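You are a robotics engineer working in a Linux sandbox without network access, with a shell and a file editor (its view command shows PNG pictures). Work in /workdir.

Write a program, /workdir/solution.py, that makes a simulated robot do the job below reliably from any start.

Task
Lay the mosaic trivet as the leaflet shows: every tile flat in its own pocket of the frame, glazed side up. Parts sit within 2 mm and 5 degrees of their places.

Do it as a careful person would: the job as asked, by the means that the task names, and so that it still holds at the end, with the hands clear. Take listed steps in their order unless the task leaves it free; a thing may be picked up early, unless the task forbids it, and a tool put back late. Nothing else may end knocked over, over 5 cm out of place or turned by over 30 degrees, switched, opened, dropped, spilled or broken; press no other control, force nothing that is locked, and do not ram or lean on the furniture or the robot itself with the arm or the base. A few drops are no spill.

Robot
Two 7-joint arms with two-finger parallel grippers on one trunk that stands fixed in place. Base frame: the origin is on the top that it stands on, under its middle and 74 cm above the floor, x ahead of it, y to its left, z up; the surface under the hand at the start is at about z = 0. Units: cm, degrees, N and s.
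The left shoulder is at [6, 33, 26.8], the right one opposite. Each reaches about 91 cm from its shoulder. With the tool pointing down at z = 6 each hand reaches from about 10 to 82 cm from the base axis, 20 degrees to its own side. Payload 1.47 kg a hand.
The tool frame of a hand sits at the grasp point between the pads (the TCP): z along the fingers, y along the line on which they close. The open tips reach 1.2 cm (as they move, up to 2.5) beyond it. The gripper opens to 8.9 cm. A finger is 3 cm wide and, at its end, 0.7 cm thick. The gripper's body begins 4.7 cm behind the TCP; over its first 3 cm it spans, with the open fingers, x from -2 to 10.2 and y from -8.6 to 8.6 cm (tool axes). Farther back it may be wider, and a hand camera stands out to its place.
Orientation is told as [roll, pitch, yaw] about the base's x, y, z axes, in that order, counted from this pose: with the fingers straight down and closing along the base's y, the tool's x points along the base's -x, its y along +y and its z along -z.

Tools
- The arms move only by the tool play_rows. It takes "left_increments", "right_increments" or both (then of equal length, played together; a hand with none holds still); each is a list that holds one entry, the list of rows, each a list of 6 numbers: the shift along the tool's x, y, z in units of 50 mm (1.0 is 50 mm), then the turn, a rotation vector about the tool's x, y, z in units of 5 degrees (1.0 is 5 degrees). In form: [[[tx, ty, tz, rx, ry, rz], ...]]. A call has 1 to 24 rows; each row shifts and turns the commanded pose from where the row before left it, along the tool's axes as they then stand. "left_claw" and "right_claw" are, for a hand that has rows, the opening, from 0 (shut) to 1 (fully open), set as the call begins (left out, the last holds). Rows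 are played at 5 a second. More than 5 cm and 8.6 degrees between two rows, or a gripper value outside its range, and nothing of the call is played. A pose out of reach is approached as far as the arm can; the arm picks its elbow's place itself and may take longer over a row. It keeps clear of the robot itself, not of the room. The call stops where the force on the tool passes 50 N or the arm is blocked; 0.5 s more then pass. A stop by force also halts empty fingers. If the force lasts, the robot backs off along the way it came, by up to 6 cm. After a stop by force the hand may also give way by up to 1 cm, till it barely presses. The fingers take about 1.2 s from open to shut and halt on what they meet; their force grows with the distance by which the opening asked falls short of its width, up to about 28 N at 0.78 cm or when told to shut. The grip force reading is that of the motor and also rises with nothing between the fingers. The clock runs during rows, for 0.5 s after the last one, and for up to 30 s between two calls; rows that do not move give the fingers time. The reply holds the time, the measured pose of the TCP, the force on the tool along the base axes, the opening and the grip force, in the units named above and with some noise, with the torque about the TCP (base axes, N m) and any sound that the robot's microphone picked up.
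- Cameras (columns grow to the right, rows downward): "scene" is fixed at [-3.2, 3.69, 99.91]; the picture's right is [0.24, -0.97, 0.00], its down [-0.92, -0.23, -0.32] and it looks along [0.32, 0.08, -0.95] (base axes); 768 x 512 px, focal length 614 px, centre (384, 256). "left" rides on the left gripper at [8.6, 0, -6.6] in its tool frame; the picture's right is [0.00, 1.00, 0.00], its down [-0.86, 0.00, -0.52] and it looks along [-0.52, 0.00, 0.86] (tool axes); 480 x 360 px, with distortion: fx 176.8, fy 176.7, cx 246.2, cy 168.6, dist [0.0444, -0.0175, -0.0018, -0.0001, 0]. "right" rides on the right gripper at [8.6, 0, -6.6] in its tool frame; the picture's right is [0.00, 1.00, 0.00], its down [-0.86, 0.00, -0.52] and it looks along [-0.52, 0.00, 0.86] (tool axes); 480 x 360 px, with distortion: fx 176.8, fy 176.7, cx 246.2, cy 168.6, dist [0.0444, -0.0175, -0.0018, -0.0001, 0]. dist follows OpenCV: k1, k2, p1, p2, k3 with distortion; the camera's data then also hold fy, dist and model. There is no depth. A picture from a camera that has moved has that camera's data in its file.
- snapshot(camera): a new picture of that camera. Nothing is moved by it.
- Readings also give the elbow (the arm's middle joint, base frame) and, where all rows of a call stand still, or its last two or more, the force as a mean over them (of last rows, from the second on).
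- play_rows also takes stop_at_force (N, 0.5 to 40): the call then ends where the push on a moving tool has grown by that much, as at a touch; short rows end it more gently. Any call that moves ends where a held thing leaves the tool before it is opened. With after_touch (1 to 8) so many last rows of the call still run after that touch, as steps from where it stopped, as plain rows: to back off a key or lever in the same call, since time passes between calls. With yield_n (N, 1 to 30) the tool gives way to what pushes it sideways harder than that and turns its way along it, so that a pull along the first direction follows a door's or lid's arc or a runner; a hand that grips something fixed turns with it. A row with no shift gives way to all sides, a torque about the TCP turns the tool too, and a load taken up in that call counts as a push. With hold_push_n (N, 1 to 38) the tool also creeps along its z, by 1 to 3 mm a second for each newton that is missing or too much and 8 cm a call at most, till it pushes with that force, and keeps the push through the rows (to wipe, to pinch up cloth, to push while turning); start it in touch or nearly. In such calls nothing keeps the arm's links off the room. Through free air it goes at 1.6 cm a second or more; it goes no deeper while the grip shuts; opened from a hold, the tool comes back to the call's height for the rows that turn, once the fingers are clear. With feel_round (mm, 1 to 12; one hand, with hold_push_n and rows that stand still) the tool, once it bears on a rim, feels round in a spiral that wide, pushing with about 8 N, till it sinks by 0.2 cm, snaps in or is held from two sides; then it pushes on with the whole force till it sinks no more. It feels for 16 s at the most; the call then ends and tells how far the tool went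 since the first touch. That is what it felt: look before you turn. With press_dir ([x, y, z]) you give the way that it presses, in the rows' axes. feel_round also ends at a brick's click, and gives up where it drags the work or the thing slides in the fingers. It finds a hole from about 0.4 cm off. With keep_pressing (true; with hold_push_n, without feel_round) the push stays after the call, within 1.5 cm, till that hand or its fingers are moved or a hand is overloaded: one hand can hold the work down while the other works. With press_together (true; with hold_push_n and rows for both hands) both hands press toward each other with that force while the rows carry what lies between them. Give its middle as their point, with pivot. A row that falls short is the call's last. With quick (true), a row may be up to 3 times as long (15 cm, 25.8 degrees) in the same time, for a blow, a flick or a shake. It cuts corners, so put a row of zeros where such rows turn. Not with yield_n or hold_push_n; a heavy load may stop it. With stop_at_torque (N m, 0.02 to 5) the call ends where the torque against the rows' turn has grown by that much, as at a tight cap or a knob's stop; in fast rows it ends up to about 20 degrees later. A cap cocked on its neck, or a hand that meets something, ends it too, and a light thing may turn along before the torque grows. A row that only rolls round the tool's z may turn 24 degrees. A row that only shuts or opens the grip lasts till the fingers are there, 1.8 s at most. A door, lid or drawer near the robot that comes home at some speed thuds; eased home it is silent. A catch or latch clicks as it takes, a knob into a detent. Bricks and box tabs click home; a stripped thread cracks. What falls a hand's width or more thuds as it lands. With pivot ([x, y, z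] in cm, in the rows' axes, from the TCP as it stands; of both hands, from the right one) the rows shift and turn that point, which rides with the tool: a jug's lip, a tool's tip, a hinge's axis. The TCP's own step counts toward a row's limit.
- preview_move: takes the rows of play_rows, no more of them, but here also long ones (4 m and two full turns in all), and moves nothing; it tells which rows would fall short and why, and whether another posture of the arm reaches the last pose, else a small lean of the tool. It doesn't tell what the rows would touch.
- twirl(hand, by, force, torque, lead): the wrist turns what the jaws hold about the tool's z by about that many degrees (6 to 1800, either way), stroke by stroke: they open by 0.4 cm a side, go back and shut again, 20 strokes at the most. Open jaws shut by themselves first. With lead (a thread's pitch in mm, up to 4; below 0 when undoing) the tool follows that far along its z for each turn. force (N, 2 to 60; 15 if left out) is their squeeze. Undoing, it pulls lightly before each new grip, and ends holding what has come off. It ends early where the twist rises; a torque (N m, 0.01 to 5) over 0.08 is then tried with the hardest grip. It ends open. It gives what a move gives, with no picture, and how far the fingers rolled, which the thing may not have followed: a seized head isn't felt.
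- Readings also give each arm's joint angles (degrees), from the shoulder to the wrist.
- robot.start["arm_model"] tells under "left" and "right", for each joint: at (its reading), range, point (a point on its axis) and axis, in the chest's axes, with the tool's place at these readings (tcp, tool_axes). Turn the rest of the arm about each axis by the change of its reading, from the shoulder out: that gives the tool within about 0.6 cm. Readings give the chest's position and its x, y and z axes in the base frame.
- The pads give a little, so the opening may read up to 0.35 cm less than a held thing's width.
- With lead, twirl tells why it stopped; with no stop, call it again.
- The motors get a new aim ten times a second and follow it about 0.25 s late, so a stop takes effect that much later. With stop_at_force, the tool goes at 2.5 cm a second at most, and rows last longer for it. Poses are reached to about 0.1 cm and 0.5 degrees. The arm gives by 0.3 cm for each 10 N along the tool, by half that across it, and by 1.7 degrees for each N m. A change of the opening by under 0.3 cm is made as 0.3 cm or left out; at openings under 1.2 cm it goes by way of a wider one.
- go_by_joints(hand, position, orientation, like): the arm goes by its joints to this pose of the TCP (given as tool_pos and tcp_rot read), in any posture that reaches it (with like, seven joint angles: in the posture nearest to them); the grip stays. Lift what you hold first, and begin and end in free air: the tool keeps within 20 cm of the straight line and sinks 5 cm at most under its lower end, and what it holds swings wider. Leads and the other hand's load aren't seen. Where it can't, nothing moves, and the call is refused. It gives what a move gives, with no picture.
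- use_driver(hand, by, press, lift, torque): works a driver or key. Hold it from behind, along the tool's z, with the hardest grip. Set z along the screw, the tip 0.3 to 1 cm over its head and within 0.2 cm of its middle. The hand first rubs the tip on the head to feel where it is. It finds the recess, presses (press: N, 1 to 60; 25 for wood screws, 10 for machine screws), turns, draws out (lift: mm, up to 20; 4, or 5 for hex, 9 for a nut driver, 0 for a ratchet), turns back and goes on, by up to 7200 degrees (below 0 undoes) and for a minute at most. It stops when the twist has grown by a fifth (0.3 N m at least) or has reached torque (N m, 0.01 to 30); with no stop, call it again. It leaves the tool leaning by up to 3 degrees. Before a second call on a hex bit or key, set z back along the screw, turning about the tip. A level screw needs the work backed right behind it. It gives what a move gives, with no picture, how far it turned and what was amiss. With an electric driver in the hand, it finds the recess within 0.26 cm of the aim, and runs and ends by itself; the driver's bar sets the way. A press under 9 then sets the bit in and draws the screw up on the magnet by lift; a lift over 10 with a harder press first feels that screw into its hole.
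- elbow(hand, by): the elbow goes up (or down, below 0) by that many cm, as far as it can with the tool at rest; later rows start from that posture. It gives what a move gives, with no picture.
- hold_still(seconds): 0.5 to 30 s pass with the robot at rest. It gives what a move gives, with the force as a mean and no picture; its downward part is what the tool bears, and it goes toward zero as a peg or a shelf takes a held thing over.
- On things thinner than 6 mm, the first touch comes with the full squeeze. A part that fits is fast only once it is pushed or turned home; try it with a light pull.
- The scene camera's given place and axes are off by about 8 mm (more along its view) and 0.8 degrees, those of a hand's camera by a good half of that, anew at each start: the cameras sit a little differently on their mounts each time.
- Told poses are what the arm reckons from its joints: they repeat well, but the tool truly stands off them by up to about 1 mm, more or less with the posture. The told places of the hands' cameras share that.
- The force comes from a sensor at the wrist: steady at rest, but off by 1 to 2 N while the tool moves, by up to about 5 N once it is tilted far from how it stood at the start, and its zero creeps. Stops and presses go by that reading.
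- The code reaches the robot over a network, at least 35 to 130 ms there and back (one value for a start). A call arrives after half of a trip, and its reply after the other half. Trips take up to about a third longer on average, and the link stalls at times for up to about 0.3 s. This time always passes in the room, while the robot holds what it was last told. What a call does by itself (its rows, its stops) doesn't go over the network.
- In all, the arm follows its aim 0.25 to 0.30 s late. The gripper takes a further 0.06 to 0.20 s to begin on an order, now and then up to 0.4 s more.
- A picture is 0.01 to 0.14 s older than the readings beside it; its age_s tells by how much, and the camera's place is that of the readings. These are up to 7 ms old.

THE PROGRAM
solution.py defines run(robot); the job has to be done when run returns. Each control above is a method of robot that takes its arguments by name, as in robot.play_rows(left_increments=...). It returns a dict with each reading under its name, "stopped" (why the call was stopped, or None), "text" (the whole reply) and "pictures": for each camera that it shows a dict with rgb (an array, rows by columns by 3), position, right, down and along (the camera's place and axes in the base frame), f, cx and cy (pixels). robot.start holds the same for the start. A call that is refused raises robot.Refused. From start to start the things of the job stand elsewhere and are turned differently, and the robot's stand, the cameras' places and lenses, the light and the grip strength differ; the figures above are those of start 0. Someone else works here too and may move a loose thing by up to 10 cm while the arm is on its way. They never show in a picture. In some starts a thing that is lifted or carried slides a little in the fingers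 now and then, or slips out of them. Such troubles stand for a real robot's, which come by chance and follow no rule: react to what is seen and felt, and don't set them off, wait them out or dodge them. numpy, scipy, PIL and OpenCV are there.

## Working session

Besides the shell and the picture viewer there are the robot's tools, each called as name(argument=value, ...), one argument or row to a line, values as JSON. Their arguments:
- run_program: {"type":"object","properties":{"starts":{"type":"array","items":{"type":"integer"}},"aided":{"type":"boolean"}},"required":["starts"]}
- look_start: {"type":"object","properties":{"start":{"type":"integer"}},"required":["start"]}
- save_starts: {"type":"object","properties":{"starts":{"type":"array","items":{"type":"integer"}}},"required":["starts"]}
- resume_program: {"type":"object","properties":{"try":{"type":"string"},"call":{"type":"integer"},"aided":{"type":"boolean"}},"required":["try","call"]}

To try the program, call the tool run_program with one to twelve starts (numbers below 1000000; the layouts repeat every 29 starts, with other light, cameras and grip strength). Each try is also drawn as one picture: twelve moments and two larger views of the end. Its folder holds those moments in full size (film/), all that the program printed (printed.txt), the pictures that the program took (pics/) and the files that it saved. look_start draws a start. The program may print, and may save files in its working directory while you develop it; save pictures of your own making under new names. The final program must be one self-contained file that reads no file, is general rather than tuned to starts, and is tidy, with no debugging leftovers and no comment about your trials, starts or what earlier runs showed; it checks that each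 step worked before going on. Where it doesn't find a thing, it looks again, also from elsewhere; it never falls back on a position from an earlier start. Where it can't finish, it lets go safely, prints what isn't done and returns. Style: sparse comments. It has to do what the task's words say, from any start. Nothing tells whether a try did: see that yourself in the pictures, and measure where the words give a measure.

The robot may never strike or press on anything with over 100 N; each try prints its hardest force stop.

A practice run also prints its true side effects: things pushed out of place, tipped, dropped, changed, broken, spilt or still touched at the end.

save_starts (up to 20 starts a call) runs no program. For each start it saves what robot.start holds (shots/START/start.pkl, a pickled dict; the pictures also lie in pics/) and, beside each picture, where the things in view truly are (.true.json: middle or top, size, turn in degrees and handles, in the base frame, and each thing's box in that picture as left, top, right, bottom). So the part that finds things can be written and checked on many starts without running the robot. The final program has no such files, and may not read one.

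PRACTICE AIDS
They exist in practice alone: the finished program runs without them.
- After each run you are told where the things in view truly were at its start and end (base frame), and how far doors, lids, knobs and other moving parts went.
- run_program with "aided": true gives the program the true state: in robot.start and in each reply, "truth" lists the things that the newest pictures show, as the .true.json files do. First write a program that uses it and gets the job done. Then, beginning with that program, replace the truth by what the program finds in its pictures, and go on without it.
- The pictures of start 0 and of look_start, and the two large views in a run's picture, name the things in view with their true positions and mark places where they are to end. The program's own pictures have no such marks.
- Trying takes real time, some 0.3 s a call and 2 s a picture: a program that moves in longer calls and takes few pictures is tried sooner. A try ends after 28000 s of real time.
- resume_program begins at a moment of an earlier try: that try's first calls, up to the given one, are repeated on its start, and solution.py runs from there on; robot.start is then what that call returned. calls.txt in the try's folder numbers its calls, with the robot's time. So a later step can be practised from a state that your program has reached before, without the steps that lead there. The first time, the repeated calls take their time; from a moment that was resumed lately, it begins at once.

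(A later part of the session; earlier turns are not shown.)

```bash
cd /workdir && wc -l dev/p*.py && cat dev/p4.py
```

```text
  363 dev/p1.py
  206 dev/p2.py
  157 dev/p3.py
  604 dev/p4.py
   11 dev/pecks.py
 1341 total
# ---------------------------------------------------------------- the job

FLAT = [1, 1, 0.001, 0.001, 0.001, 10]
FEELER = 1.3
GRIP_DEPTH = 0.72
TAKE_LEAN, LEAVE_LEAN = -22, 65
HAND_OUTLINE = np.r_[grid((-1.5, 1.5), (-3.6, 3.6), (-2.5,)), grid((-2, 2), (-8.6, 8.6), (4.7,)),
                     grid((-10.2,), (-2.5, 2.5), (4.7,)), grid((-4.5, 4.5), (-7, 7), (7.7,))]
CALIBRATION_STANDS = [(82, (-1, 0)), (-8, (-4, 5)), (-8, (3, -5)), (-50, (-1, 0)), (-100, (-1, 0))]
PATIENCE = 14


def over(T, z, opening=FEELER, lean=0):
    """The hand's pose with its fingertips at height z above a place."""
    return level(T, z) @ tipped(pitch=lean) @ pose(z=tip_reach(opening))


def facing(T, z, ahead=0.0, heading=0.0, step=30):
    """Hand poses all round a place, those nearest to a heading first."""
    return [pose(*T[:2, 3], z, heading + turn) @ pose(ahead) for turn in sorted(range(-180, 180, step), key=abs)]


def tile_stand(H, ahead):
    return level(H, TRAVEL) @ pose(yaw=8) @ pose(ahead)


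def finger_prints(H, width):
    """The ground that the fingertips need on their way down to grip this width."""
    ys = width / 2 + np.linspace(0.1, 1.4, 5)
    return apply(H, grid(np.linspace(-1.7, 1.7, 9), np.r_[ys, -ys]))


def extent(cells, turn):
    """A tile's length and width as a hand turned by a multiple of 90 degrees meets them."""
    return 2 * np.roll(half_of(cells), turn // 90)


@dataclass
class Plan:
    """Who takes which tile where; the turns are the hand's, against the tile and against the pocket."""
    arm: Arm
    flipped: bool
    tile: Tile
    pocket: Pocket
    take_turn: int
    lay_turn: int
    ahead: float


class Job:
    def __init__(self, robot):
        self.robot = robot
        self.arms = [Arm(robot, 'left'), Arm(robot, 'right')]
        self.frame = self.leaflet = None
        self.pockets, self.trays, self.tiles, self.tried = [], [], [], []
        # The one tile that has left its known place and is not yet laid.
        self.stray = None
        self.lost_at, self.doubted = [], []
        self.headings = cycle((0, 45, -45, 20, -70))
        self.setbacks = self.searches = 0

    def open_pockets(self):
        return [p for p in self.pockets if not p.filled]

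    def ready_arms(self):
        return [arm for arm in self.arms if arm.calibrated]

    def partner(self, arm):
        return self.arms[arm is self.arms[0]]

    # ---- where the hands can go

    def relief(self, points, without=None):
        """The height of what is known to lie at these points."""
        blocks = [(T @ pose(z=dz), half - inset) for T, half in self.trays
                  for dz, inset in ((0, -0.2), (TRAY_FLOOR - TRAY_RIM, 0.7))]
        blocks += [(self.leaflet @ pose(10, 0, 9), (10, CARD_WIDTH / 2))]
        blocks += [(self.frame, OUTER), (self.frame @ pose(OUTER), 3),
                   (self.frame @ pose(z=RIB_HEIGHT - POCKET_DEPTH), INNER - 0.1)]
        blocks += [(self.frame @ p.pose @ pose(z=0 if p.filled else -THICK), half_of(p.cells)) for p in self.pockets]
        blocks += [(t.pose, half_of(t.cells)) for t in self.tiles if t is not without]
        height = np.zeros(len(points))
        for T, half in blocks:
            height[inside(points, T, half)] = T[2, 3]
        return height

    def allows(self, arm, flipped, *poses):
        """Whether the arm reaches these poses, clear of the leaflet and of both arms' bases."""
        for T in poses:
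            if not arm.reaches(T, flipped) or self.partner(arm).polar(T)[0] < (28 if flipped else 20.5):
                return False
            body = apply(T, HAND_OUTLINE)
            own, other = (np.linalg.norm(body[:, :2] - a.base, axis=1).min() for a in (arm, self.partner(arm)))
            if own < 8.2 or other < np.interp(T[2, 3], (9, 13), (10.5, 15.5)):
                return False
            if self.leaflet is not None:
                wrist = pose(*T[:3, 3], arm.polar(T)[1]) @ pose(7.6 if flipped else 0)
                body = np.r_[body, apply(wrist, grid((0, 5), (-7, 7), (21,)))]
                up, right, out = apply(np.linalg.inv(self.leaflet @ CARD_FACE), body).T
                if np.max([out, abs(right) - CARD_WIDTH / 2, up - CARD_HEIGHT], 0).min() < 1.2:
                    return False
        return True

    def has_room(self, tile, T, turn):
        """Whether the fingers would get down beside the tile if it lay at T."""
        prints = finger_prints(T @ pose(yaw=turn), extent(tile.cells, turn)[1])
        return self.relief(prints, tile).max() < T[2, 3] - 0.45

    def tries(self, H, within):
        return sum(apart(T, H) < within and abs(wrap(yaw_of(T) - yaw_of(H), 180)) < 30 for T in self.tried)

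    def effort(self, arm, flipped):
        near = arm.polar(pose(33, 14) if self.frame is None else self.frame)[0] < 42
        return 2 * (arm is not self.arm) + 4 * (flipped != arm.flipped) + 2 * (flipped != near)

    def engage(self, arm, flipped):
        self.partner(arm).park()
        if arm.flipped != flipped or arm.cramped():
            print('posture', arm.side, flipped, arm.joints)
            arm.park(flipped)
        self.arm = arm

    def travel(self, goal, opening=None):
        """Go to a pose, passing above everything on the table."""
        arm = self.arm
        up, across = (pose(z=max(0, TRAVEL - T[2, 3])) @ T for T in (arm.aim, goal))
        arm.move(up, across, opening=opening, rest=2)
        arm.raise_elbow()
        if across[2, 3] > goal[2, 3]:
            arm.move(goal, step=0.5, stop_at_force=5)

    def reach(self, choices, arms=None, postures=(True, False)):
        """Engage the arm that is handiest for these poses; returns those that it may go to."""
        arms = arms or self.ready_arms() or self.arms
        allowed = {way: [H for H in choices if self.allows(*way, H)] for way in product(arms, postures)}
        ways = [way for way in allowed if allowed[way]]
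        if not ways:
            raise OutOfReach('no arm reaches the place')
        way = min(ways, key=lambda way: self.effort(*way) - 7 * min(len(allowed[way]) / len(choices), 0.6)
                  + 3 * (way[0].polar(choices[0])[0] > 58))
        self.engage(*way)
        return allowed[way]

    def visit(self, choices, arms=None, opening=None):
        goal = self.reach(choices, arms)[0]
        self.travel(goal, opening)
        return goal

    def feel(self, T, top):
        """The height at which the fingertips, which hover above, meet a surface."""
        if not self.arm.touch(over(T, top - 0.45)):
            raise Setback('nothing was felt where a surface was seen')
        return self.arm.tips()

    # ---- finding things

    def find_frame(self):
        places = [(36, 14), (36, -8), (36, 36), (28, 14), (44, 0), (36, -30)]
        for x, y in places if self.frame is None else [self.frame[:2, 3]] + places:
            self.visit(facing(pose(x, y), 24, -6, 8), opening=FULL_OPEN)
            view = self.arm.look()
            score, frame = spot_frame(view, x, y, 24)
            frame = fit_rim(view, frame, [1, 1, 1, 1, 1, 3]) if score > 0.35 else None
            if frame is not None:
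                self.frame = level(frame, RIM_HEIGHT)
                print('found frame', untwist(frame), round(score, 2))
                self.note_trays(view, self.frame)
                return
        raise Setback('the frame is nowhere to be seen')

    def note_trays(self, view, place):
        """Keep the first sight of each tray until there is one from straight above."""
        for tray in spot_trays(view, level(place, TRAY_RIM)):
            others = [t for t in self.trays if apart(t[0], tray[0]) > 20]
            if len(others) == len(self.trays) or apart(tray[0], place) < 11:
                self.trays = others + [tray]

    def view_frame(self, arms=None):
        self.visit(facing(self.frame, 14, 2, 8 + 25 * (self.setbacks % 3)), arms, FULL_OPEN)
        view = self.arm.look()
        self.refit_frame(view)
        return view

    def refit_frame(self, view):
        frame = fit_rim(view, pose(z=self.arm.rise) @ self.frame, [1, 1, 0.03, 0.1, 0.1, 3])
        if frame is None:
            raise Setback('the frame has moved')
        print('  frame', untwist(frame))
        self.frame = level(frame, RIM_HEIGHT)

    def calibrate(self, arm):
        """Learn how the hand's camera sits by viewing the frame from several sides and touching its rim."""
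        self.visit(facing(self.frame, 15, -1, -8), [arm], 3.0)
        views = [arm.look()]
        guess = spot_frame(views[0], *self.frame[:2, 3], 14)[1]
        for turn, shift in CALIBRATION_STANDS:
            stand = level(guess, 8) @ pose(yaw=turn) @ pose(*shift)
            if self.allows(arm, arm.flipped, stand):
                self.visit([stand], [arm])
                views.append(arm.look())
        frames = [fit_rim(view, guess, [1, 1, 1, 1, 1, 3], (22, 10, 4, 2)) for view in views]
        print('calib', len(views), [T is not None for T in frames])
        views, frames = ([item for item, T in zip(items, frames) if T is not None] for items in (views, frames))
        if len(views) < 4:
            raise Setback('the frame was not seen well enough')
        mount, frame = fit_mount(views, frames, arm.mount)
        spots = facing(frame, RIM_HEIGHT + 3.1, -(OUTER + INNER) / 2, yaw_of(frame), 90)
        arm.rise = self.feel(self.visit(spots, [arm], FEELER), RIM_HEIGHT) - RIM_HEIGHT
        arm.lift(TRAVEL)
        arm.mount, self.frame = pose(z=arm.rise) @ mount, frame
        views.append(self.view_frame([arm]))
        self.pockets = self.pockets or read_pockets(views, frame)
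        arm.calibrated = True
        print('mount', untwist(arm.mount), untwist(frame), 'rise', arm.rise)
        LOG.append(('mount', arm.side, (arm.mount, self.frame)))

    def study_leaflet(self):
        middle = np.median([T[:2, 3] for T in [self.frame] + [tray for tray, _ in self.trays]], 0)
        near = pose(middle[0] + 17, self.frame[1, 3])
        for x, y, z in ((-4, -12, 17), (-4, -3, 17), (-4, -21, 17), (-12, -12, 14), (-6, 8, 17), (3, -12, 29)):
            with suppress(Setback):
                self.visit(facing(near @ pose(x, y), z)[:3], opening=FULL_OPEN)
                self.leaflet = read_leaflet(self.arm.look(), near, self.pockets)
                return
        raise Setback('the leaflet cannot be read')

    def survey(self, place, heading):
        arms = [min(self.ready_arms(), key=lambda arm: arm.polar(place)[0])]
        self.visit(facing(place, 20, -3, heading)[:3] + facing(pose(4) @ place, 22, -5, heading), arms, FULL_OPEN)
        view = self.arm.look()
        self.note_trays(view, place)
        tiles = spot_tiles(view, level(place, TRAY_FLOOR + THICK), 20)
        print('survey', place[:2, 3], heading, [(t.cells, round(t.tone, 2), round(t.score, 1)) for t in tiles])
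        for tile in tiles:
            middle = tile.pose[:3, 3]
            if not any(inside(middle, *tray) for tray in self.trays):
                tile.pose[2, 3] = THICK
            behind = inside(middle, self.leaflet @ pose(20), (20, CARD_WIDTH / 2 + 2))
            if not (behind or inside(middle, self.frame, OUTER + 0.5) or shows_back(view, tile)):
                self.tiles = [t for t in self.tiles if apart(t.pose, tile.pose) > 2] + [tile]

    def take_stock(self):
        """Find a tile for each open pocket; if some are missing, look from other sides and farther out."""
        self.tiles, self.stray = [], None
        for x, y in [(0, 0), (0, 0)] + [(-13, 0), (13, 0), (0, 13), (0, -13)] * (self.setbacks > 3):
            heading = next(self.headings)
            trays = sorted((T for T, _ in self.trays), key=lambda T: self.arm.polar(T)[0])
            beside = [pose(y=side) @ self.frame for side in (26, -26)] * (len(trays) < 2)
            for place in trays + beside + self.lost_at:
                with suppress(OutOfReach):
                    self.survey(pose(x, y) @ place, heading)
                missing = (Counter((p.cells, p.shade) for p in self.open_pockets())
                           - Counter((t.cells, t.shade) for t in self.tiles))
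                if not missing:
                    return
        cells, shade = min(missing)
        places = self.lost_at + [self.frame] + trays
        self.stray = Tile(cells, places[self.searches % len(places)], shade)
        self.searches += 1
        raise Setback(f'a tile is missing ({SIZES[cells]}, {shade})')

    # ---- one tile

    def plan(self, cells):
        best = (np.inf, None)
        for tile, take_turn in product(self.tiles, range(0, 360, 90)):
            take = over(tile.pose @ pose(yaw=take_turn), tile.pose[2, 3] - GRIP_DEPTH)
            tries = self.tries(take, 1.5)
            if tile.cells != cells or tries > 1 or not self.has_room(tile, tile.pose, take_turn):
                continue
            length, width = extent(cells, take_turn)
            for pocket, lay_turn in product(self.open_pockets(), range(0, 360, 90)):
                if (pocket.cells, pocket.shade, extent(cells, lay_turn)[1]) != (cells, tile.shade, width):
                    continue
                seat = self.frame @ pocket.pose @ pose(yaw=lay_turn)
                lay = over(seat, seat[2, 3] - GRIP_DEPTH)
                crowded = self.relief(finger_prints(lay, width - 0.5)).max()
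                for arm, flipped, ahead in product(self.ready_arms(), (True, False), (9.5 - length / 2, 4)):
                    cost = (self.effort(arm, flipped) + 10 * tries + 1.2 * crowded + 1.5 * (ahead == 4) + 0.1 * width
                            + (abs(yaw_of(take)) + abs(yaw_of(lay))) / 180 + 3 * (abs(arm.polar(take)[1]) > 50))
                    if cost < best[0] and self.allows(arm, flipped, take, lay, self.frame_stand(lay),
                                                      tile_stand(take, ahead)):
                        best = (cost, Plan(arm, flipped, tile, pocket, take_turn, lay_turn, ahead))
        return best[1]

    def frame_stand(self, lay):
        return pose(*self.frame[:2, 3], TRAVEL, yaw_of(lay) + 6) @ pose(1)

    def take(self, plan):
        """Look at the tile closely, feel its top and grip it; returns its pose in the hand."""
        arm, tile, turn = plan.arm, plan.tile, pose(yaw=plan.take_turn)
        width = extent(tile.cells, plan.take_turn)[1]
        self.tried.append(tile.pose @ turn)
        self.engage(arm, plan.flipped)
        self.travel(tile_stand(tile.pose @ turn, plan.ahead), FEELER)
        view = arm.look()
        near = [t for t in spot_tiles(view, pose(z=arm.rise) @ tile.pose, 1.2) if t.cells == tile.cells]
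        skew = wrap(yaw_of(near[0].pose) - yaw_of(tile.pose), 180 if tile.cells == (2, 1) else 90) if near else 90
        if abs(skew) > 15:
            raise Setback('the tile is no longer where it was')
        T, share = fit_tile([view], tile.cells, pose(*near[0].pose[:3, 3], yaw_of(tile.pose) + skew), FLAT)
< truncated lines 310-330 >
...def close_on(self, width, within):
        self.arm.grip(0)
        if abs(self.arm.opening - width) > within:
            raise Setback('the fingers did not close on the tile')
        self.arm.held_width = self.arm.opening

    def lay(self, plan, held):
        """Lower the tile till it sits or the fingers rest on its neighbours, and let it sink the rest."""
        arm, pocket = plan.arm, plan.pocket
        turn = pose(yaw=plan.lay_turn - plan.take_turn) @ np.linalg.inv(held)
        arm.move(self.frame_stand(self.frame @ pocket.pose @ turn), step=2.5, rest=2)
        view = arm.look()
        view.hide(corners_of(pocket.cells, arm.hand @ held, 0.3))
        self.refit_frame(view)
        home = pose(z=arm.rise) @ self.frame @ pocket.pose @ turn
        home = home @ FAULT(self)
        arm.move(level(home, TRAVEL), home @ pose(z=1.8), step=2.5)
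        for again in (True, True, True, False):
            arm.touch(home @ pose(z=-0.2))
            x, y, z = between(home, arm.hand)[:3, 3]
            print('  peck', np.r_[x, y, z], arm.push)
            if z < RIB_HEIGHT - 0.1 or max(abs(x), abs(y)) < 0.05 or not again:
                break
            arm.move(home @ pose(z=z + 0.3))
        if arm.tips() - arm.rise > LAID_HEIGHT + 0.17:
            raise Setback('the tile does not go into its pocket')
        self.stray.pose = self.frame @ pocket.pose
        self.release(LAID_HEIGHT + 0.9)
        self.bed(pocket)

    def release(self, height):
        arm = self.arm
        arm.held_width = 0.0
        arm.grip(arm.opening + 0.5)
        arm.move(pose(z=0.4) @ arm.aim, over(arm.aim, height), step=0.5)

    def bed(self, pocket):
        """Feel whether the tile lies flat in its pocket; if it has caught on a rib, pinch it to the middle."""
        arm, seat = self.arm, pose(z=self.arm.rise) @ self.frame @ pocket.pose
        top = seat[2, 3]
        for turn in (0, 90, None):
            arm.grip(FEELER)
            proud = self.feel(pose(*seat[:3, 3], yaw_of(arm.aim)), top) - top
            print('  seated', round(proud, 2))
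            arm.lift(TRAVEL)
            if proud < 0.12:
                pocket.filled, self.stray, self.doubted = True, None, []
                self.setbacks = self.searches = 0
                return
            if turn is None or proud > POCKET_DEPTH + 0.1:
                raise Setback('the tile does not lie flat in its pocket')
            print('PINCH', turn, round(proud, 2))
            width = extent(pocket.cells, turn)[1]
            stands = [over(H, top + 0.8, width) for H in facing(seat, 0, 0, wrap(yaw_of(seat) + turn, 180), 180)]
            arm.touch(over(self.visit(stands, [arm], width + 1.3), top + 0.08, width))
            arm.grip(width - 0.1)
            self.release(top + 0.9)

    # ---- setting things right

    def put_down(self, lean=0):
        """Leave the held tile on the emptiest spot of a tray, if possible where both arms reach."""
        arm = self.arm
        height = min(arm.tips(), TRAVEL + 3)

        def merit(H):
            room = min([apart(H, t.pose) - np.hypot(*half_of(t.cells)) for t in self.tiles] + [5])
            shared = 2 * all(28 < a.polar(H)[0] for a in self.arms) + all(a.polar(H)[0] < 64 for a in self.arms)
            inward = unit(between(H, self.frame)[:3, 3])[0] * abs(H[1, 0])
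            return room + shared + 3 * inward * bool(lean) - apart(H, arm.hand) / 100 - abs(yaw_of(H)) / 500

        spots = [H for tray, half in self.trays for x, y, _ in grid(span(half - 5, 1), span(half - 5, 1))
                 for H in facing(tray @ pose(x, y), 0, step=90)]
        spot = next((H for H in sorted(spots, key=merit, reverse=True)
                     if self.allows(arm, arm.flipped, over(H, THICK, lean=lean))), arm.aim)
        with suppress(FellShort):
            self.travel(over(spot, height))
            arm.move(over(spot, height, lean=lean))
            print('  lean', lean, untwist(spot), arm.joints)
        for _ in range(8):
            if arm.touch(pose(z=-1.4) @ arm.aim):
                break
        print('  down', apply(arm.hand, (0, 0, -tip_reach(arm.opening))), arm.push)
        self.stray.pose = arm.hand @ pose(z=-tip_reach(arm.opening))
        self.release(TRAVEL)

    def let_go(self):
        arm = self.arm
        if not arm.held_width and arm.aim[2, 3] < TRAVEL - 1:
            arm.grip(min(arm.opening + 0.5, FULL_OPEN))
        with suppress(FellShort, Stopped):
            arm.lift(TRAVEL if arm.held_width else TRAVEL + 2)
        if arm.held_width:
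            self.put_down()

    def locate_stray(self):
        """Look from all sides at where the stray tile was last; returns whether it was found."""
        tile, views = self.stray, []
        rings = [facing(tile.pose, 12, ahead, 10 + 25 * self.setbacks, 90) for ahead in (3, 8, -2)]
        self.reach(sum(rings, []))
        arm = self.arm
        for stands in sorted(zip(*rings), key=lambda stands: arm.wrist_turn(stands[0], arm.flipped)):
            if any(self.allows(arm, arm.flipped, stand) for stand in stands):
                self.visit(stands, [arm], FULL_OPEN)
                views.append(arm.look())
        LOG.append(('stray', None, (tile.cells, tile.pose, self.frame, self.trays, [(t.cells, t.pose) for t in self.tiles], [(p.cells, p.pose, p.shade, p.filled) for p in self.pockets], len(views))))
        T, score = StraySearch(views, tile, 12 if self.searches else 7, self.relief, self.doubted).best()
        if tilt_of(T) < 50:
            T = fit_tile(views, tile.cells, T, [1, 1, 1, 10, 10, 10], (3, 2, 1.5))[0]
        print('STRAY', tile.cells, len(views), untwist(T)[:3], round(tilt_of(T)), round(score, 2))
        middle = apply(T, [(0, 0, -THICK / 2)])
        if score < max(0.35, 0.5 - 0.03 * self.setbacks) or middle[0, 2] < self.relief(middle)[0]:
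            return False
        tile.pose = T
        return True

    def fetch_stray(self):
        """Take a step toward getting the stray tile flat and glazed side up; returns whether none is left."""
        tile = self.stray
        found = self.locate_stray()
        if not self.searches:
            self.lost_at = [tile.pose]
        if not found or tilt_of(tile.pose) < 8 and tile.pose[2, 3] < TRAY_FLOOR + THICK + 0.2:
            return True
        for pocket in self.open_pockets():
            seat = self.frame @ pocket.pose
            skew = wrap(yaw_of(seat) - yaw_of(tile.pose), 180 if tile.cells == (2, 1) else 90)
            if ((pocket.cells, pocket.shade) == (tile.cells, tile.shade) and self.setbacks % 2 and tilt_of(tile.pose) < 25
                    and apart(seat, tile.pose) < 0.5 and abs(skew) < 8 and tile.pose[2, 3] < LAID_HEIGHT + 0.45):
                self.visit([over(H, LAID_HEIGHT + 1.1) for H in facing(seat, 0, 0, wrap(yaw_of(seat), 90), 90)],
                           opening=FEELER)
                self.bed(pocket)
                return True
        self.free(tile)
        return False

    def free(self, tile):
        """Get a tile that cannot be laid from where it is to a better place."""
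        self.stray, self.tiles = tile, [t for t in self.tiles if t is not tile]
        T = tile.upper_face()[0]
        hemmed = not any(self.has_room(tile, T, turn) for turn in (0, 90))
        if hemmed and abs(wrap(tilt_of(tile.pose), 180)) < 8 and self.setbacks % 4 < 3:
            self.slide(tile, level(T, T[2, 3]))
        else:
            self.relocate(tile)

    def make_way(self, cells):
        """Move one of the tiles that are due, none of which can be laid as it lies, and plan again."""
        shades = [p.shade for p in self.open_pockets() if p.cells == cells]
        due = [t for t in self.tiles if t.cells == cells and t.shade in shades]
        self.free(due[self.setbacks % len(due)])
        self.take_stock()
        plan = self.plan(cells)
        if plan is None:
            raise Setback('the fingers get no hold of the tiles that are due')
        return plan

    def slide(self, tile, T):
        """Slide a tile under the fingertips, by the shortest open way, to where they can get round it."""
        outline = apply(T, border_of(tile.cells, 7, 1)[0])
        lengths, ways = np.arange(1, 24, 0.5), []
        for heading in range(0, 360, 2):
            shifts = np.outer(lengths, pose(yaw=heading)[:3, 0])
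            ground = self.relief((outline + shifts[:, None]).reshape(-1, 3)).reshape(len(lengths), -1)
            rubs = np.cumsum((ground > T[2, 3] - THICK + 0.3).mean(1) ** 2)
            gaps = -apply(np.linalg.inv(self.leaflet), T[:3, 3] + shifts)[:, 0]
            ways += zip(lengths + 200 * rubs + 3 * np.maximum(0, 9 - gaps), shifts)
        for _, shift in sorted(ways, key=lambda way: way[0]):
            if any(all(self.has_room(tile, pose(*(shift - back * unit(shift))) @ T, turn) for back in (0, 0.8))
                   for turn in (0, 90)):
                break
        tips = grid(span(1.8, 0.3), span(1.5, 0.3))
        stands = sorted(facing(T, T[2, 3], 0, wrap(yaw_of(T), 15), 15), key=lambda H: sum(
            (self.relief(apply(H, tips) + share * shift) > T[2, 3] - 0.15).sum() for share in (0, 0.5, 1)))
        print('SLIDE', T[:3, 3], shift)
        H = self.visit([over(H, T[2, 3] + 0.6) for H in stands[:8]], opening=0.3)
        self.feel(H, T[2, 3])
        arm = self.arm
        arm.play([arm.aim] * 3 + arm.way(arm.aim, pose(*shift) @ arm.aim, 0.4), hold_push_n=5)
        arm.aim, tile.pose = arm.hand, pose(*shift) @ T
        with suppress(Stopped):
            arm.lift(TRAVEL)

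    def grasps(self, tile):
        """Ways to grip a tile however it lies, those with most hold first: (fingertips' pose, width, hold)."""
        (face, half), upended, grasps = tile.upper_face(), tilt_of(tile.pose) > 55, []
        for turn in range(0, 360, 90):
            length, width = 2 * np.roll(half[:2], turn // 90)
            for shift in span(length / 2 + 0.4, 0.2):
                T = face @ pose(yaw=turn) @ pose(shift)
                H = pose(*apply(T, (0, 0, -half[2] / 2)), yaw_of(T @ pose(yaw=90)) - 90)
                pads = np.clip([-1, 1], -length / 2 - shift, length / 2 - shift)
                edge = apply(T, grid(pads, (-width / 2, width / 2)))[:, 2].reshape(2, 2).max(0).min()
                floors = [self.relief(finger_prints(H @ pose(x), width)).max() for x in (0, -0.3, 0.3)]
                hold = np.clip(edge - floors, 0, 0.7).mean()
                cost = (0.3 * abs(shift) / length + 0.5 * abs(T[2, 1]) + 0.3 * self.tries(H, 0.3) - hold
                        + upended * (0.3 * between(H, tile.pose)[0, 2] - 0.03 * width) + abs(yaw_of(H)) / 2000)
                grasps.append((cost, level(H, max(floors[0] - 0.2, edge - 1.2, H[2, 3] - 0.6)), width, hold))
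        return [grasp[1:] for grasp in sorted(grasps, key=lambda grasp: grasp[0])]

    def holds(self, tile):
        """The grasps that an arm can reach: (fingertips' pose, hand's pose, width, whether to roll the tile)."""
        tilt, grasps = tilt_of(tile.pose), self.grasps(tile)
        for tips, width, hold in grasps[:12 * (tilt > 55)]:
            H = over(tips, tips[2, 3], width, TAKE_LEAN * (tilt > 160 and hold > 0.65))
            rolled = tilt_of(tipped(pitch=LEAVE_LEAN) @ between(H, tile.pose))
            if rolled < min(105, tilt - 30) and any(self.allows(arm, False, H) for arm in self.ready_arms()):
                yield tips, H, width, True
        for tips, width, _ in grasps:
            H = over(tips, tips[2, 3], width)
            if any(self.allows(*way, H) for way in product(self.ready_arms(), (True, False))):
                yield tips, H, width, False
        raise OutOfReach('no arm reaches the tile')

    def relocate(self, tile):
        """Take a tile to a tray; if it is upended, the hand leans so as to roll it by a quarter turn."""
        tips, H, width, rolls = next(self.holds(tile))
        print('RELOCATE', tips[:3, 3], round(yaw_of(H)), round(tilt_of(H)), width, rolls)
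        self.tried.append(tips)
        self.doubted.append(tips[:2, 3])
        self.reach([H], postures=(False,) if rolls else (True, False))
        self.travel(pose(z=corners_of(tile.cells, tile.pose)[:, 2].max() + 0.9 - tips[2, 3]) @ H, width + 0.9)
        if self.arm.touch(H, 2):
            self.arm.move(pose(z=0.15) @ self.arm.aim)
        self.close_on(width, 0.5)
        self.doubted = []
        self.arm.lift(TRAVEL + 2 * tile.upper_face()[1][2])
        self.put_down(LEAVE_LEAN * rolls)

    # ---- the whole

    def inspect(self):
        """Check by eye which laid tiles are still in their pockets; returns whether their shades are right."""
        view, lights = self.view_frame(), []
        for pocket in self.pockets:
            colour = np.percentile(view.colours(face_of(pocket.cells, self.frame @ pocket.pose)), 70, axis=0) + 12
            pocket.filled = pocket.filled and colour.max() < 1.35 * colour.min()
            if pocket.filled:
                lights.append((colour.mean(), SHADES.index(pocket.shade)))
        return (np.diff([shade for _, shade in sorted(lights)]) >= 0).all()

    def work(self):
        """Go on with the job from whatever state it is in."""
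        self.let_go()
        self.find_frame()
        for arm in self.arms:
            if not arm.calibrated and (self.setbacks < 4 or not self.pockets):
                self.calibrate(arm)
            if self.leaflet is None:
                self.study_leaflet()
        if any(pocket.filled for pocket in self.pockets):
            self.inspect()
        if self.stray and self.setbacks % 5 and not any(self.fetch_stray() for _ in range(6)):
            raise Setback('a stray tile does not come to lie flat')
        self.take_stock()
        while self.open_pockets():
            cells = min(p.cells for p in self.open_pockets())
            plan = self.plan(cells) or self.make_way(cells)
            print('PLAN', plan.arm.side, plan.flipped, plan.tile.cells, plan.tile.shade, plan.tile.pose[:2, 3], plan.pocket.pose[:2, 3], plan.take_turn, plan.lay_turn, plan.ahead)
            self.lay(plan, self.take(plan))
        if not self.inspect() or self.open_pockets():
            raise Setback('the mosaic does not look like the leaflet')


def run(robot):
    job = Job(robot)
    while job.setbacks < PATIENCE:
        try:
            job.work()
            report = 'The mosaic is laid.'
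            break
        except (Setback, robot.Refused) as trouble:
            print(f'Setback: {trouble}')
            left = ', '.join(f'{SIZES[p.cells]} {p.shade}' for p in job.open_pockets()) if job.pockets else 'all'
            report = f'Not done: {trouble}. Tiles still to lay: {left or "none"}.'
            job.setbacks += 1
            if isinstance(trouble, Slip):
                job.stray.pose = job.arm.hand
    for step in [job.let_go] + [arm.park for arm in job.arms]:
        with suppress(Setback, robot.Refused):
            step()
    print(report)
```

```bash
cd /workdir && cat dev/p3.py && cat dev/mk.sh dev/ev.sh
```

```text
# ---------------------------------------------------------------- arms
# A hand's pose lies at the TCP, with z up the fingers and x away from its camera.

BEAR = 0.1


class Arm:
    """With its wrist flipped over, an arm works close to its own base; otherwise it reaches far."""

    def __init__(self, robot, side):
        self.robot, self.side = robot, side
        model = robot.start['arm_model'][side]
        self.base = np.array(model['point'][0][:2])
        self.sense = round(model['axis'][0][2])
        self.calibrated = self.parked = self.stuck = False
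        self.rise = self.held_width = 0.0
        self.flipped = None
        self.read(robot.start)
        self.aim = self.hand
        picture = robot.start['pictures'][side]
        camera = pose(*picture['position'])
        camera[:3, :3] = np.array([picture[axis] for axis in ('right', 'down', 'along')]).T
        self.mount = between(self.hand, camera)

    def read(self, reply):
        self.hand = pose(*reply[self.side + '_tool_pos'])
        self.hand[:3, :3] = Rotation.from_euler('xyz', reply[self.side + '_tcp_rot'], degrees=True).as_matrix()
        self.opening = reply[self.side + '_opening']
        self.push = reply[self.side + '_wrist_force'][2]
        self.elbow = np.array(reply[self.side + '_elbow'])
        self.joints = reply[self.side + '_joint angles']
        self.touched = 'a touch in row' in reply['text']
        return reply

    def polar(self, T):
        d = T[:2, 3] - self.base
        return np.hypot(*d), np.degrees(np.arctan2(d[1], d[0]))

    def wrist_turn(self, T, flipped):
        return wrap(yaw_of(T) - self.polar(T)[1] - (0 if flipped else 180))

    @staticmethod
    def range_at(z, flipped):
        near, far = (16.3, 54) if flipped else (22.5, 71.5)
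        return np.interp(z, (12, 17), (near, 25.5)), far - 0.45 * max(0, z - 7)

    def reaches(self, T, flipped):
        near, far = self.range_at(T[2, 3], flipped)
        return near < self.polar(T)[0] < far and abs(self.wrist_turn(T, flipped)) < 150

    def cramped(self):
        """Whether the posture has drifted so far that a joint may soon be at its end."""
        low, high = (-30, 135) if self.flipped else (-105, 105)
        return self.stuck or not low < self.joints[2] < high

    def way(self, start, goal, step):
        """Poses from start to goal that go round the arm's base and keep the wrist within its range."""
        ends = np.array([[*T[:3, 3], self.wrist_turn(T, self.flipped),
                          min(8, self.polar(T)[0] - self.range_at(T[2, 3], self.flipped)[0]),
                          *untwist(between(level(T, T[2, 3]), T))] for T in (start, goal)])

        def at(t):
            x, y, z, turn, spare, *lean = [1 - t, t] @ ends
            radius, bearing = self.polar(pose(x, y))
            radius = max(radius, self.range_at(z, self.flipped)[0] + spare)
            return pose(*self.base, z, bearing) @ pose(radius, 0, 0, turn + 180 * (not self.flipped)) @ twist(lean)

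        pace = np.array([untwist(between(at(t), at(t + 0.01))) * 100 for t in np.linspace(0, 0.99, 12)])
        count = int((np.linalg.norm(pace.reshape(-1, 2, 3), axis=2) / [step, 7.5]).max()) + 1
        return [at((k + 1) / count) for k in range(count)]

    def play(self, path, opening=None, **options):
        """Play poses as rows."""
        self.parked = False
        if opening is not None:
            options[self.side + '_claw'] = float(opening / FULL_OPEN)
        for first in range(0, len(path), 24):
            part = [self.aim] + path[first:first + 24]
            rows = [(untwist(DOWN @ between(a, b) @ DOWN) / 5).round(6).tolist() for a, b in zip(part, part[1:])]
            reply = self.read(self.robot.play_rows(**{self.side + '_increments': [rows]}, **options))
            self.aim = self.hand if reply['stopped'] else part[-1]
            if self.held_width and (self.opening < self.held_width - 0.8 or 'left the tool' in reply['text']):
                self.held_width = 0.0
                raise Slip('the tile slipped out of the fingers')
            if reply['stopped']:
                raise Stopped(reply['stopped'])

    def move(self, *goals, opening=None, step=4.0, rest=1, **options):
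        """Go through free air. The commanded pose is never told, so the readings keep it in step."""
        path = [self.aim]
        for goal in goals:
            path += self.way(path[-1], goal, step)
        self.play(path[1:] + path[-1:] * rest, opening, **options)
        miss = untwist(between(self.aim, self.hand))
        worst = max(np.linalg.norm(miss[:3]), np.linalg.norm(miss[3:]) / 4)
        self.aim = self.aim @ twist(miss * (1 if worst > 0.3 else 0.6))
        if worst > 0.8:
            self.stuck = True
            raise FellShort(f'the {self.side} arm fell short')

    def grip(self, opening):
        self.play([self.aim] * 5, opening)

    def lift(self, z, **options):
        self.move(level(self.aim, max(z, self.aim[2, 3])), step=1.5, **options)

    def touch(self, goal, force=1.5):
        """Creep toward a pose and bear lightly on whatever is met; returns whether something was."""
        start, push = self.aim, self.push
        way = between(start, goal)[:3, 3]
        length = np.linalg.norm(way)
        steps = np.r_[np.linspace(0, length - BEAR, int(min(22, length / 0.06 + 2)))[1:], length, length]
        with suppress(Stopped):
            self.play([start @ pose(*unit(way) * s) for s in steps], stop_at_force=force, after_touch=2)
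            if not self.touched and self.push < push + force:
                return False
        self.aim = start @ pose(*unit(way) * (between(start, self.hand)[:3, 3] @ unit(way) + BEAR))
        return True

    def tips(self):
        return self.hand[2, 3] - tip_reach(self.opening)

    def look(self):
        view = View(self.robot.snapshot(camera=self.side)['pictures'][self.side], self.hand, self.mount, self.opening)
        gap, tip = self.opening / 2, -tip_reach(self.opening)
        margin = 0.15 if self.calibrated else 0.7
        outline = [(gap - margin, tip - margin), (gap + 0.9 + margin, tip - margin), (gap - margin, 6),
                   (gap + 2.6 + margin, tip + 4.5), (gap + 4 + margin, 6)]
        for side in (-1, 1):
            view.hide(apply(self.hand, [(x, side * y, z) for x in (-1.6, 1.6) for y, z in outline]))
        view.hide(apply(self.hand, grid((-2.5, 2), span(9, 1), (3.8, 6))))
        return view

    def park(self, flipped=None):
        """Wait off to the side, where there is room to change the posture."""
        heading = -50 * self.sense
        out = pose(*self.base, 30, heading) @ pose(42)
        if not self.parked:
            bearing = self.polar(self.aim)[1]
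            slant = {None: yaw_of(self.aim) - bearing, True: 0, False: heading}[self.flipped]
            arc = [pose(*self.base, 30, b) @ pose(42, 0, 0, slant) for b in np.linspace(bearing, heading, 4)]
            with suppress(FellShort):
                self.move(level(self.aim, max(self.aim[2, 3], 12)), *arc)
        if flipped is not None:
            like = [-50, 10, 0, 100, 170, -70, 0] if flipped else [-50, -15, 0, 125, 0, 70, -130]
            self.read(self.robot.go_by_joints(hand=self.side, position=out[:3, 3].tolist(), like=like,
                                              orientation=[0, 0, heading if flipped else 2 * heading]))
            self.aim, self.flipped, self.stuck = self.hand, flipped, False
        self.parked = True

    def raise_elbow(self):
        sideways = between(pose(*self.base, 0, self.polar(self.hand)[1]), pose(*self.elbow))[1, 3]
        if abs(sideways) > 14:
            self.read(self.robot.elbow(hand=self.side, by=10))
            self.aim = self.hand


cd /workdir; cat dev/p1.py dev/p2.py dev/p3.py dev/p4.py dev/${1:-x2}.py dev/rec.py > solution.py; python -m py_compile solution.py; python -m pyflakes solution.py 2>/dev/null
# ev.sh RUN [n] : capitalised events, compact
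grep -E '^\[[0-9]+\] [A-Z]' /workdir/runs/$1/trace.txt | grep -v PLAN | sed -E 's/([0-9]\.[0-9])[0-9]{2}/\1/g; s/ +/ /g; s/Setback: (the )?/!/; s/ 0\. -?0\. / /; s/\[ /[/g; s/, /,/g' | grep -v 'on purpose' | cut -c1-62 | head -${2:-200} | tail -n +${3:-1} | tr '\n' ';'; echo
```

```bash
cd /workdir && sed -n 305,335p dev/p4.py; bash dev/ev.sh 025_start46 400
```

```text
        self.stray = tile
        if share < 0.6:
            raise Setback('the tile is not clear to see')
        H = T @ turn
        self.travel(over(H, T[2, 3] + 0.6))
        top = self.feel(H, T[2, 3])
        if abs(top - T[2, 3]) > 0.2:
            raise Setback('the tile does not lie flat')
        arm.move(over(H, top + 0.25), rest=0)
        arm.grip(width + 0.7)
        if arm.touch(over(H, top - GRIP_DEPTH, width), 3) and arm.tips() > top - 0.45:
            raise Setback('the fingers do not get down beside the tile')
        self.close_on(width, 0.2)
        x, y, z = between(arm.hand, level(T, top))[:3, 3]
        print('  top', round(top, 2), 'held', np.r_[x, y, z + tip_reach(width)], arm.opening)
        arm.lift(TRAVEL)
        return pose(x, 0, z, -plan.take_turn)

    def close_on(self, width, within):
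        self.arm.grip(0)
        if abs(self.arm.opening - width) > within:
            raise Setback('the fingers did not close on the tile')
        self.arm.held_width = self.arm.opening

    def lay(self, plan, held):
        """Lower the tile till it sits or the fingers rest on its neighbours, and let it sink the rest."""
        arm, pocket = plan.arm, plan.pocket
        turn = pose(yaw=plan.lay_turn - plan.take_turn) @ np.linalg.inv(held)
        arm.move(self.frame_stand(self.frame @ pocket.pose @ turn), step=2.5, rest=2)
        view = arm.look()
        view.hide(corners_of(pocket.cells, arm.hand @ held, 0.3))
[69] OFF 0.15;[127] OFF 0.26;[172] DROP [25.5 8.5] 0;[188] STRAY (1,1) 3 [25.2 8.47 1.3] 29 0.68;[188] RELOCATE [25.2 8.5 1. ] -90 0 2.4 False;[211] STRAY (1,1) 3 [36.34 -9.3 1.3] 2 0.93;[239] SLIDE [41.4 -4.9 1.4 ] [-3. 0. 0.];[274] SLIDE [31.9 56.7 1.4 ] [-0.9 -0.3 0. ];[320] DROP [27.6 30.2] 0;[336] STRAY (2,1) 4 [27.33 30.9 1.0] 1 0.95;[381] DROP [21.1 9.2] 0;[395] STRAY (2,1) 3 [21.0 8.9 1.7] 20 0.89;[395] RELOCATE [20.95 8.6 1. ] 70 0 5.0 False;[414] STRAY (2,1) 3 [37.1 -6.82 1.5] 0 1.01;[458] DROP [36.7 10.4] 0;[475] STRAY (2,1) 3 [36.7 8.5 2.29 ] 103 0.35;[495] !a tile is missing (oblong,black);[508] STRAY (2,1) 3 [32.2 9.1 1.2] 75 0.34;[530] !a tile is missing (oblong,black);[545] STRAY (2,1) 4 [28.7 8.8 1.7] 46 0.19;[566] !a tile is missing (oblong,black);[578] STRAY (2,1) 3 [36.9 52.3 3.0] 17 0.32;[632] !a tile is missing (oblong,black);[726] SLIDE [27.2 31.4 1. ] [-11.9 -0.8 0. ];[755] !a tile is missing (oblong,black);[768] STRAY (2,1) 3 [30.4 8.7 1.6] 68 0.37;[790] !a tile is missing (oblong,black);[803] STRAY (2,1) 3 [30.8 20.1 2.7] 6 0.41;[824] !a tile is missing (oblong,black);[839] STRAY (2,1) 4 [37.3 52.4 2.94 ] 24 0.25;[861] !a tile is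 missing (oblong,black);[874] STRAY (2,1) 3 [27.9 -14.6 3.0] 22 0.32;[927] !a tile is missing (oblong,black);[991] !a tile is missing (oblong,black);[1005] STRAY (2,1) 3 [30.7 20.2 2.8] 4 0.52;[1059] !a tile is missing (oblong,black);[1075] STRAY (2,1) 4 [37.0 52.3 2.5] 8 0.01;[1113] RELOCATE [36.2 9.7 2.3 ] 6 0 5.0 False;[1117] !stopped in row 6 (right hand): the force on the tool c;[1133] STRAY (2,1) 3 [32.2 9.2 1.2] 79 0.35;[1133] RELOCATE [32.2 9.9 1.9 ] 92 0 5.0 True;[1141] !fingers did not close on the tile;[1158] STRAY (2,1) 3 [34.5 8.1 0.8] 143 0.62;[1158] RELOCATE [34.5 8.57 1.0] 90 0 5.0 True;[1186] STRAY (2,1) 3 [28.8 2.9 1.57 ] 88 0.45;[1186] RELOCATE [28.9 2.3 1.5] -90 0 5.0 True;[1205] STRAY (2,1) 3 [28.9 2.9 0.3] 180 0.82;[1205] RELOCATE [28.9 2.9 0.5] -88 22 5.0 True;[1224] STRAY (2,1) 3 [28.8 3.1 1.4] 88 0.45;[1224] RELOCATE [28.9 2.0 1.4] -90 0 5.0 True;[1243] STRAY (2,1) 3 [28.9 1.8 0.3] 180 0.79;[1243] RELOCATE [28.95 1.6 0.5] 90 22 5.0 True;[1262] STRAY (2,1) 3 [28.8 1.1 1.4] 89 0.45;[1262] RELOCATE [28.89 0.5 1.4] -89 0 5.0 True;[1275] !a stray tile does not come to lie flat;[1337] !a tile is missing (oblong,black);[1352] STRAY (2,1) 3 [28.8 0.99 0.3] 180 0.84;[1352] RELOCATE [28.8 0.9 0.5] -92 22 5.0 True;[1376] STRAY (2,1) 4 [28.9 4.0 1.46 ] 1 0.85;[1401] SLIDE [24.1 30.9 1. ] [-10.5 ];[1405] !stopped in row 12 (left hand): the arm was blocked (ar;[1430] STRAY (2,1) 4 [24.1 30.8 1.06 ] 3 0.82;[1439] SLIDE [24.3 31.2 1. ] [-9.3 -1.65 0. ];[1446] !stopped in row 2 (left hand): the arm was blocked (han;[1460] !left arm fell short;[1481] STRAY (2,1) 3 [22.7 30.3 1.0] 2 0.96;[1489] RELOCATE [24.6 30.6 1.9 ] 1 0 2.4 False;[1493] !stopped in row 6 (left hand): the force on the tool ch;[1512] STRAY (2,1) 3 [22.7 30.3 1.0] 3 0.7;[1526] SLIDE [22.9 30.4 1.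 ] [-5.4 0.1 0. ];[1533] !stopped in row 12 (left hand): the arm was blocked (ar;[1549] !no arm reaches the tile;[1561] STRAY (2,1) 2 [20.9 30.2 0.8] 5 1.05;[1591] SLIDE [20.8 30.0 1. ] [-4.4 0.6 0. ];[1591] !no arm reaches the place;[1607] STRAY (2,1) 2 [20.8 30.2 0.8] 5 1.04;[1614] !no arm reaches the tile;[1636] STRAY (2,1) 4 [20.8 30.2 1.0] 2 0.83;[1667] SLIDE [20.8 30.3 1. ] [-3.4 0.3 0. ];[1667] !no arm reaches the place;[1680] STRAY (2,1) 2 [20.8 30.2 0.9] 7 0.94;[1689] SLIDE [20.9 30.6 1. ] [-3.4 0.2 0. ];[1689] !no arm reaches the place;[1739] SLIDE [20.8 30.0 1. ] [-3.9 0.4 0. ];[1739] !no arm reaches the place;[1755] STRAY (2,1) 2 [20.9 30.2 0.9] 8 0.99;[1755] !no arm reaches the tile;[1779] STRAY (2,1) 4 [20.8 30.2 1.0] 3 0.88;[1794] SLIDE [20.7 30.6 1. ] [-3.4 0.2 0. ];[1794] !no arm reaches the place;[1807] STRAY (2,1) 2 [20.9 30.2 1.02 ] 7 1.08;[1821] SLIDE [20.9 30.5 1. ] [-3.4 0.3 0. ];[1821] !no arm reaches the place;[1823] Not done: no arm reaches the place. Tiles still to lay:;
```

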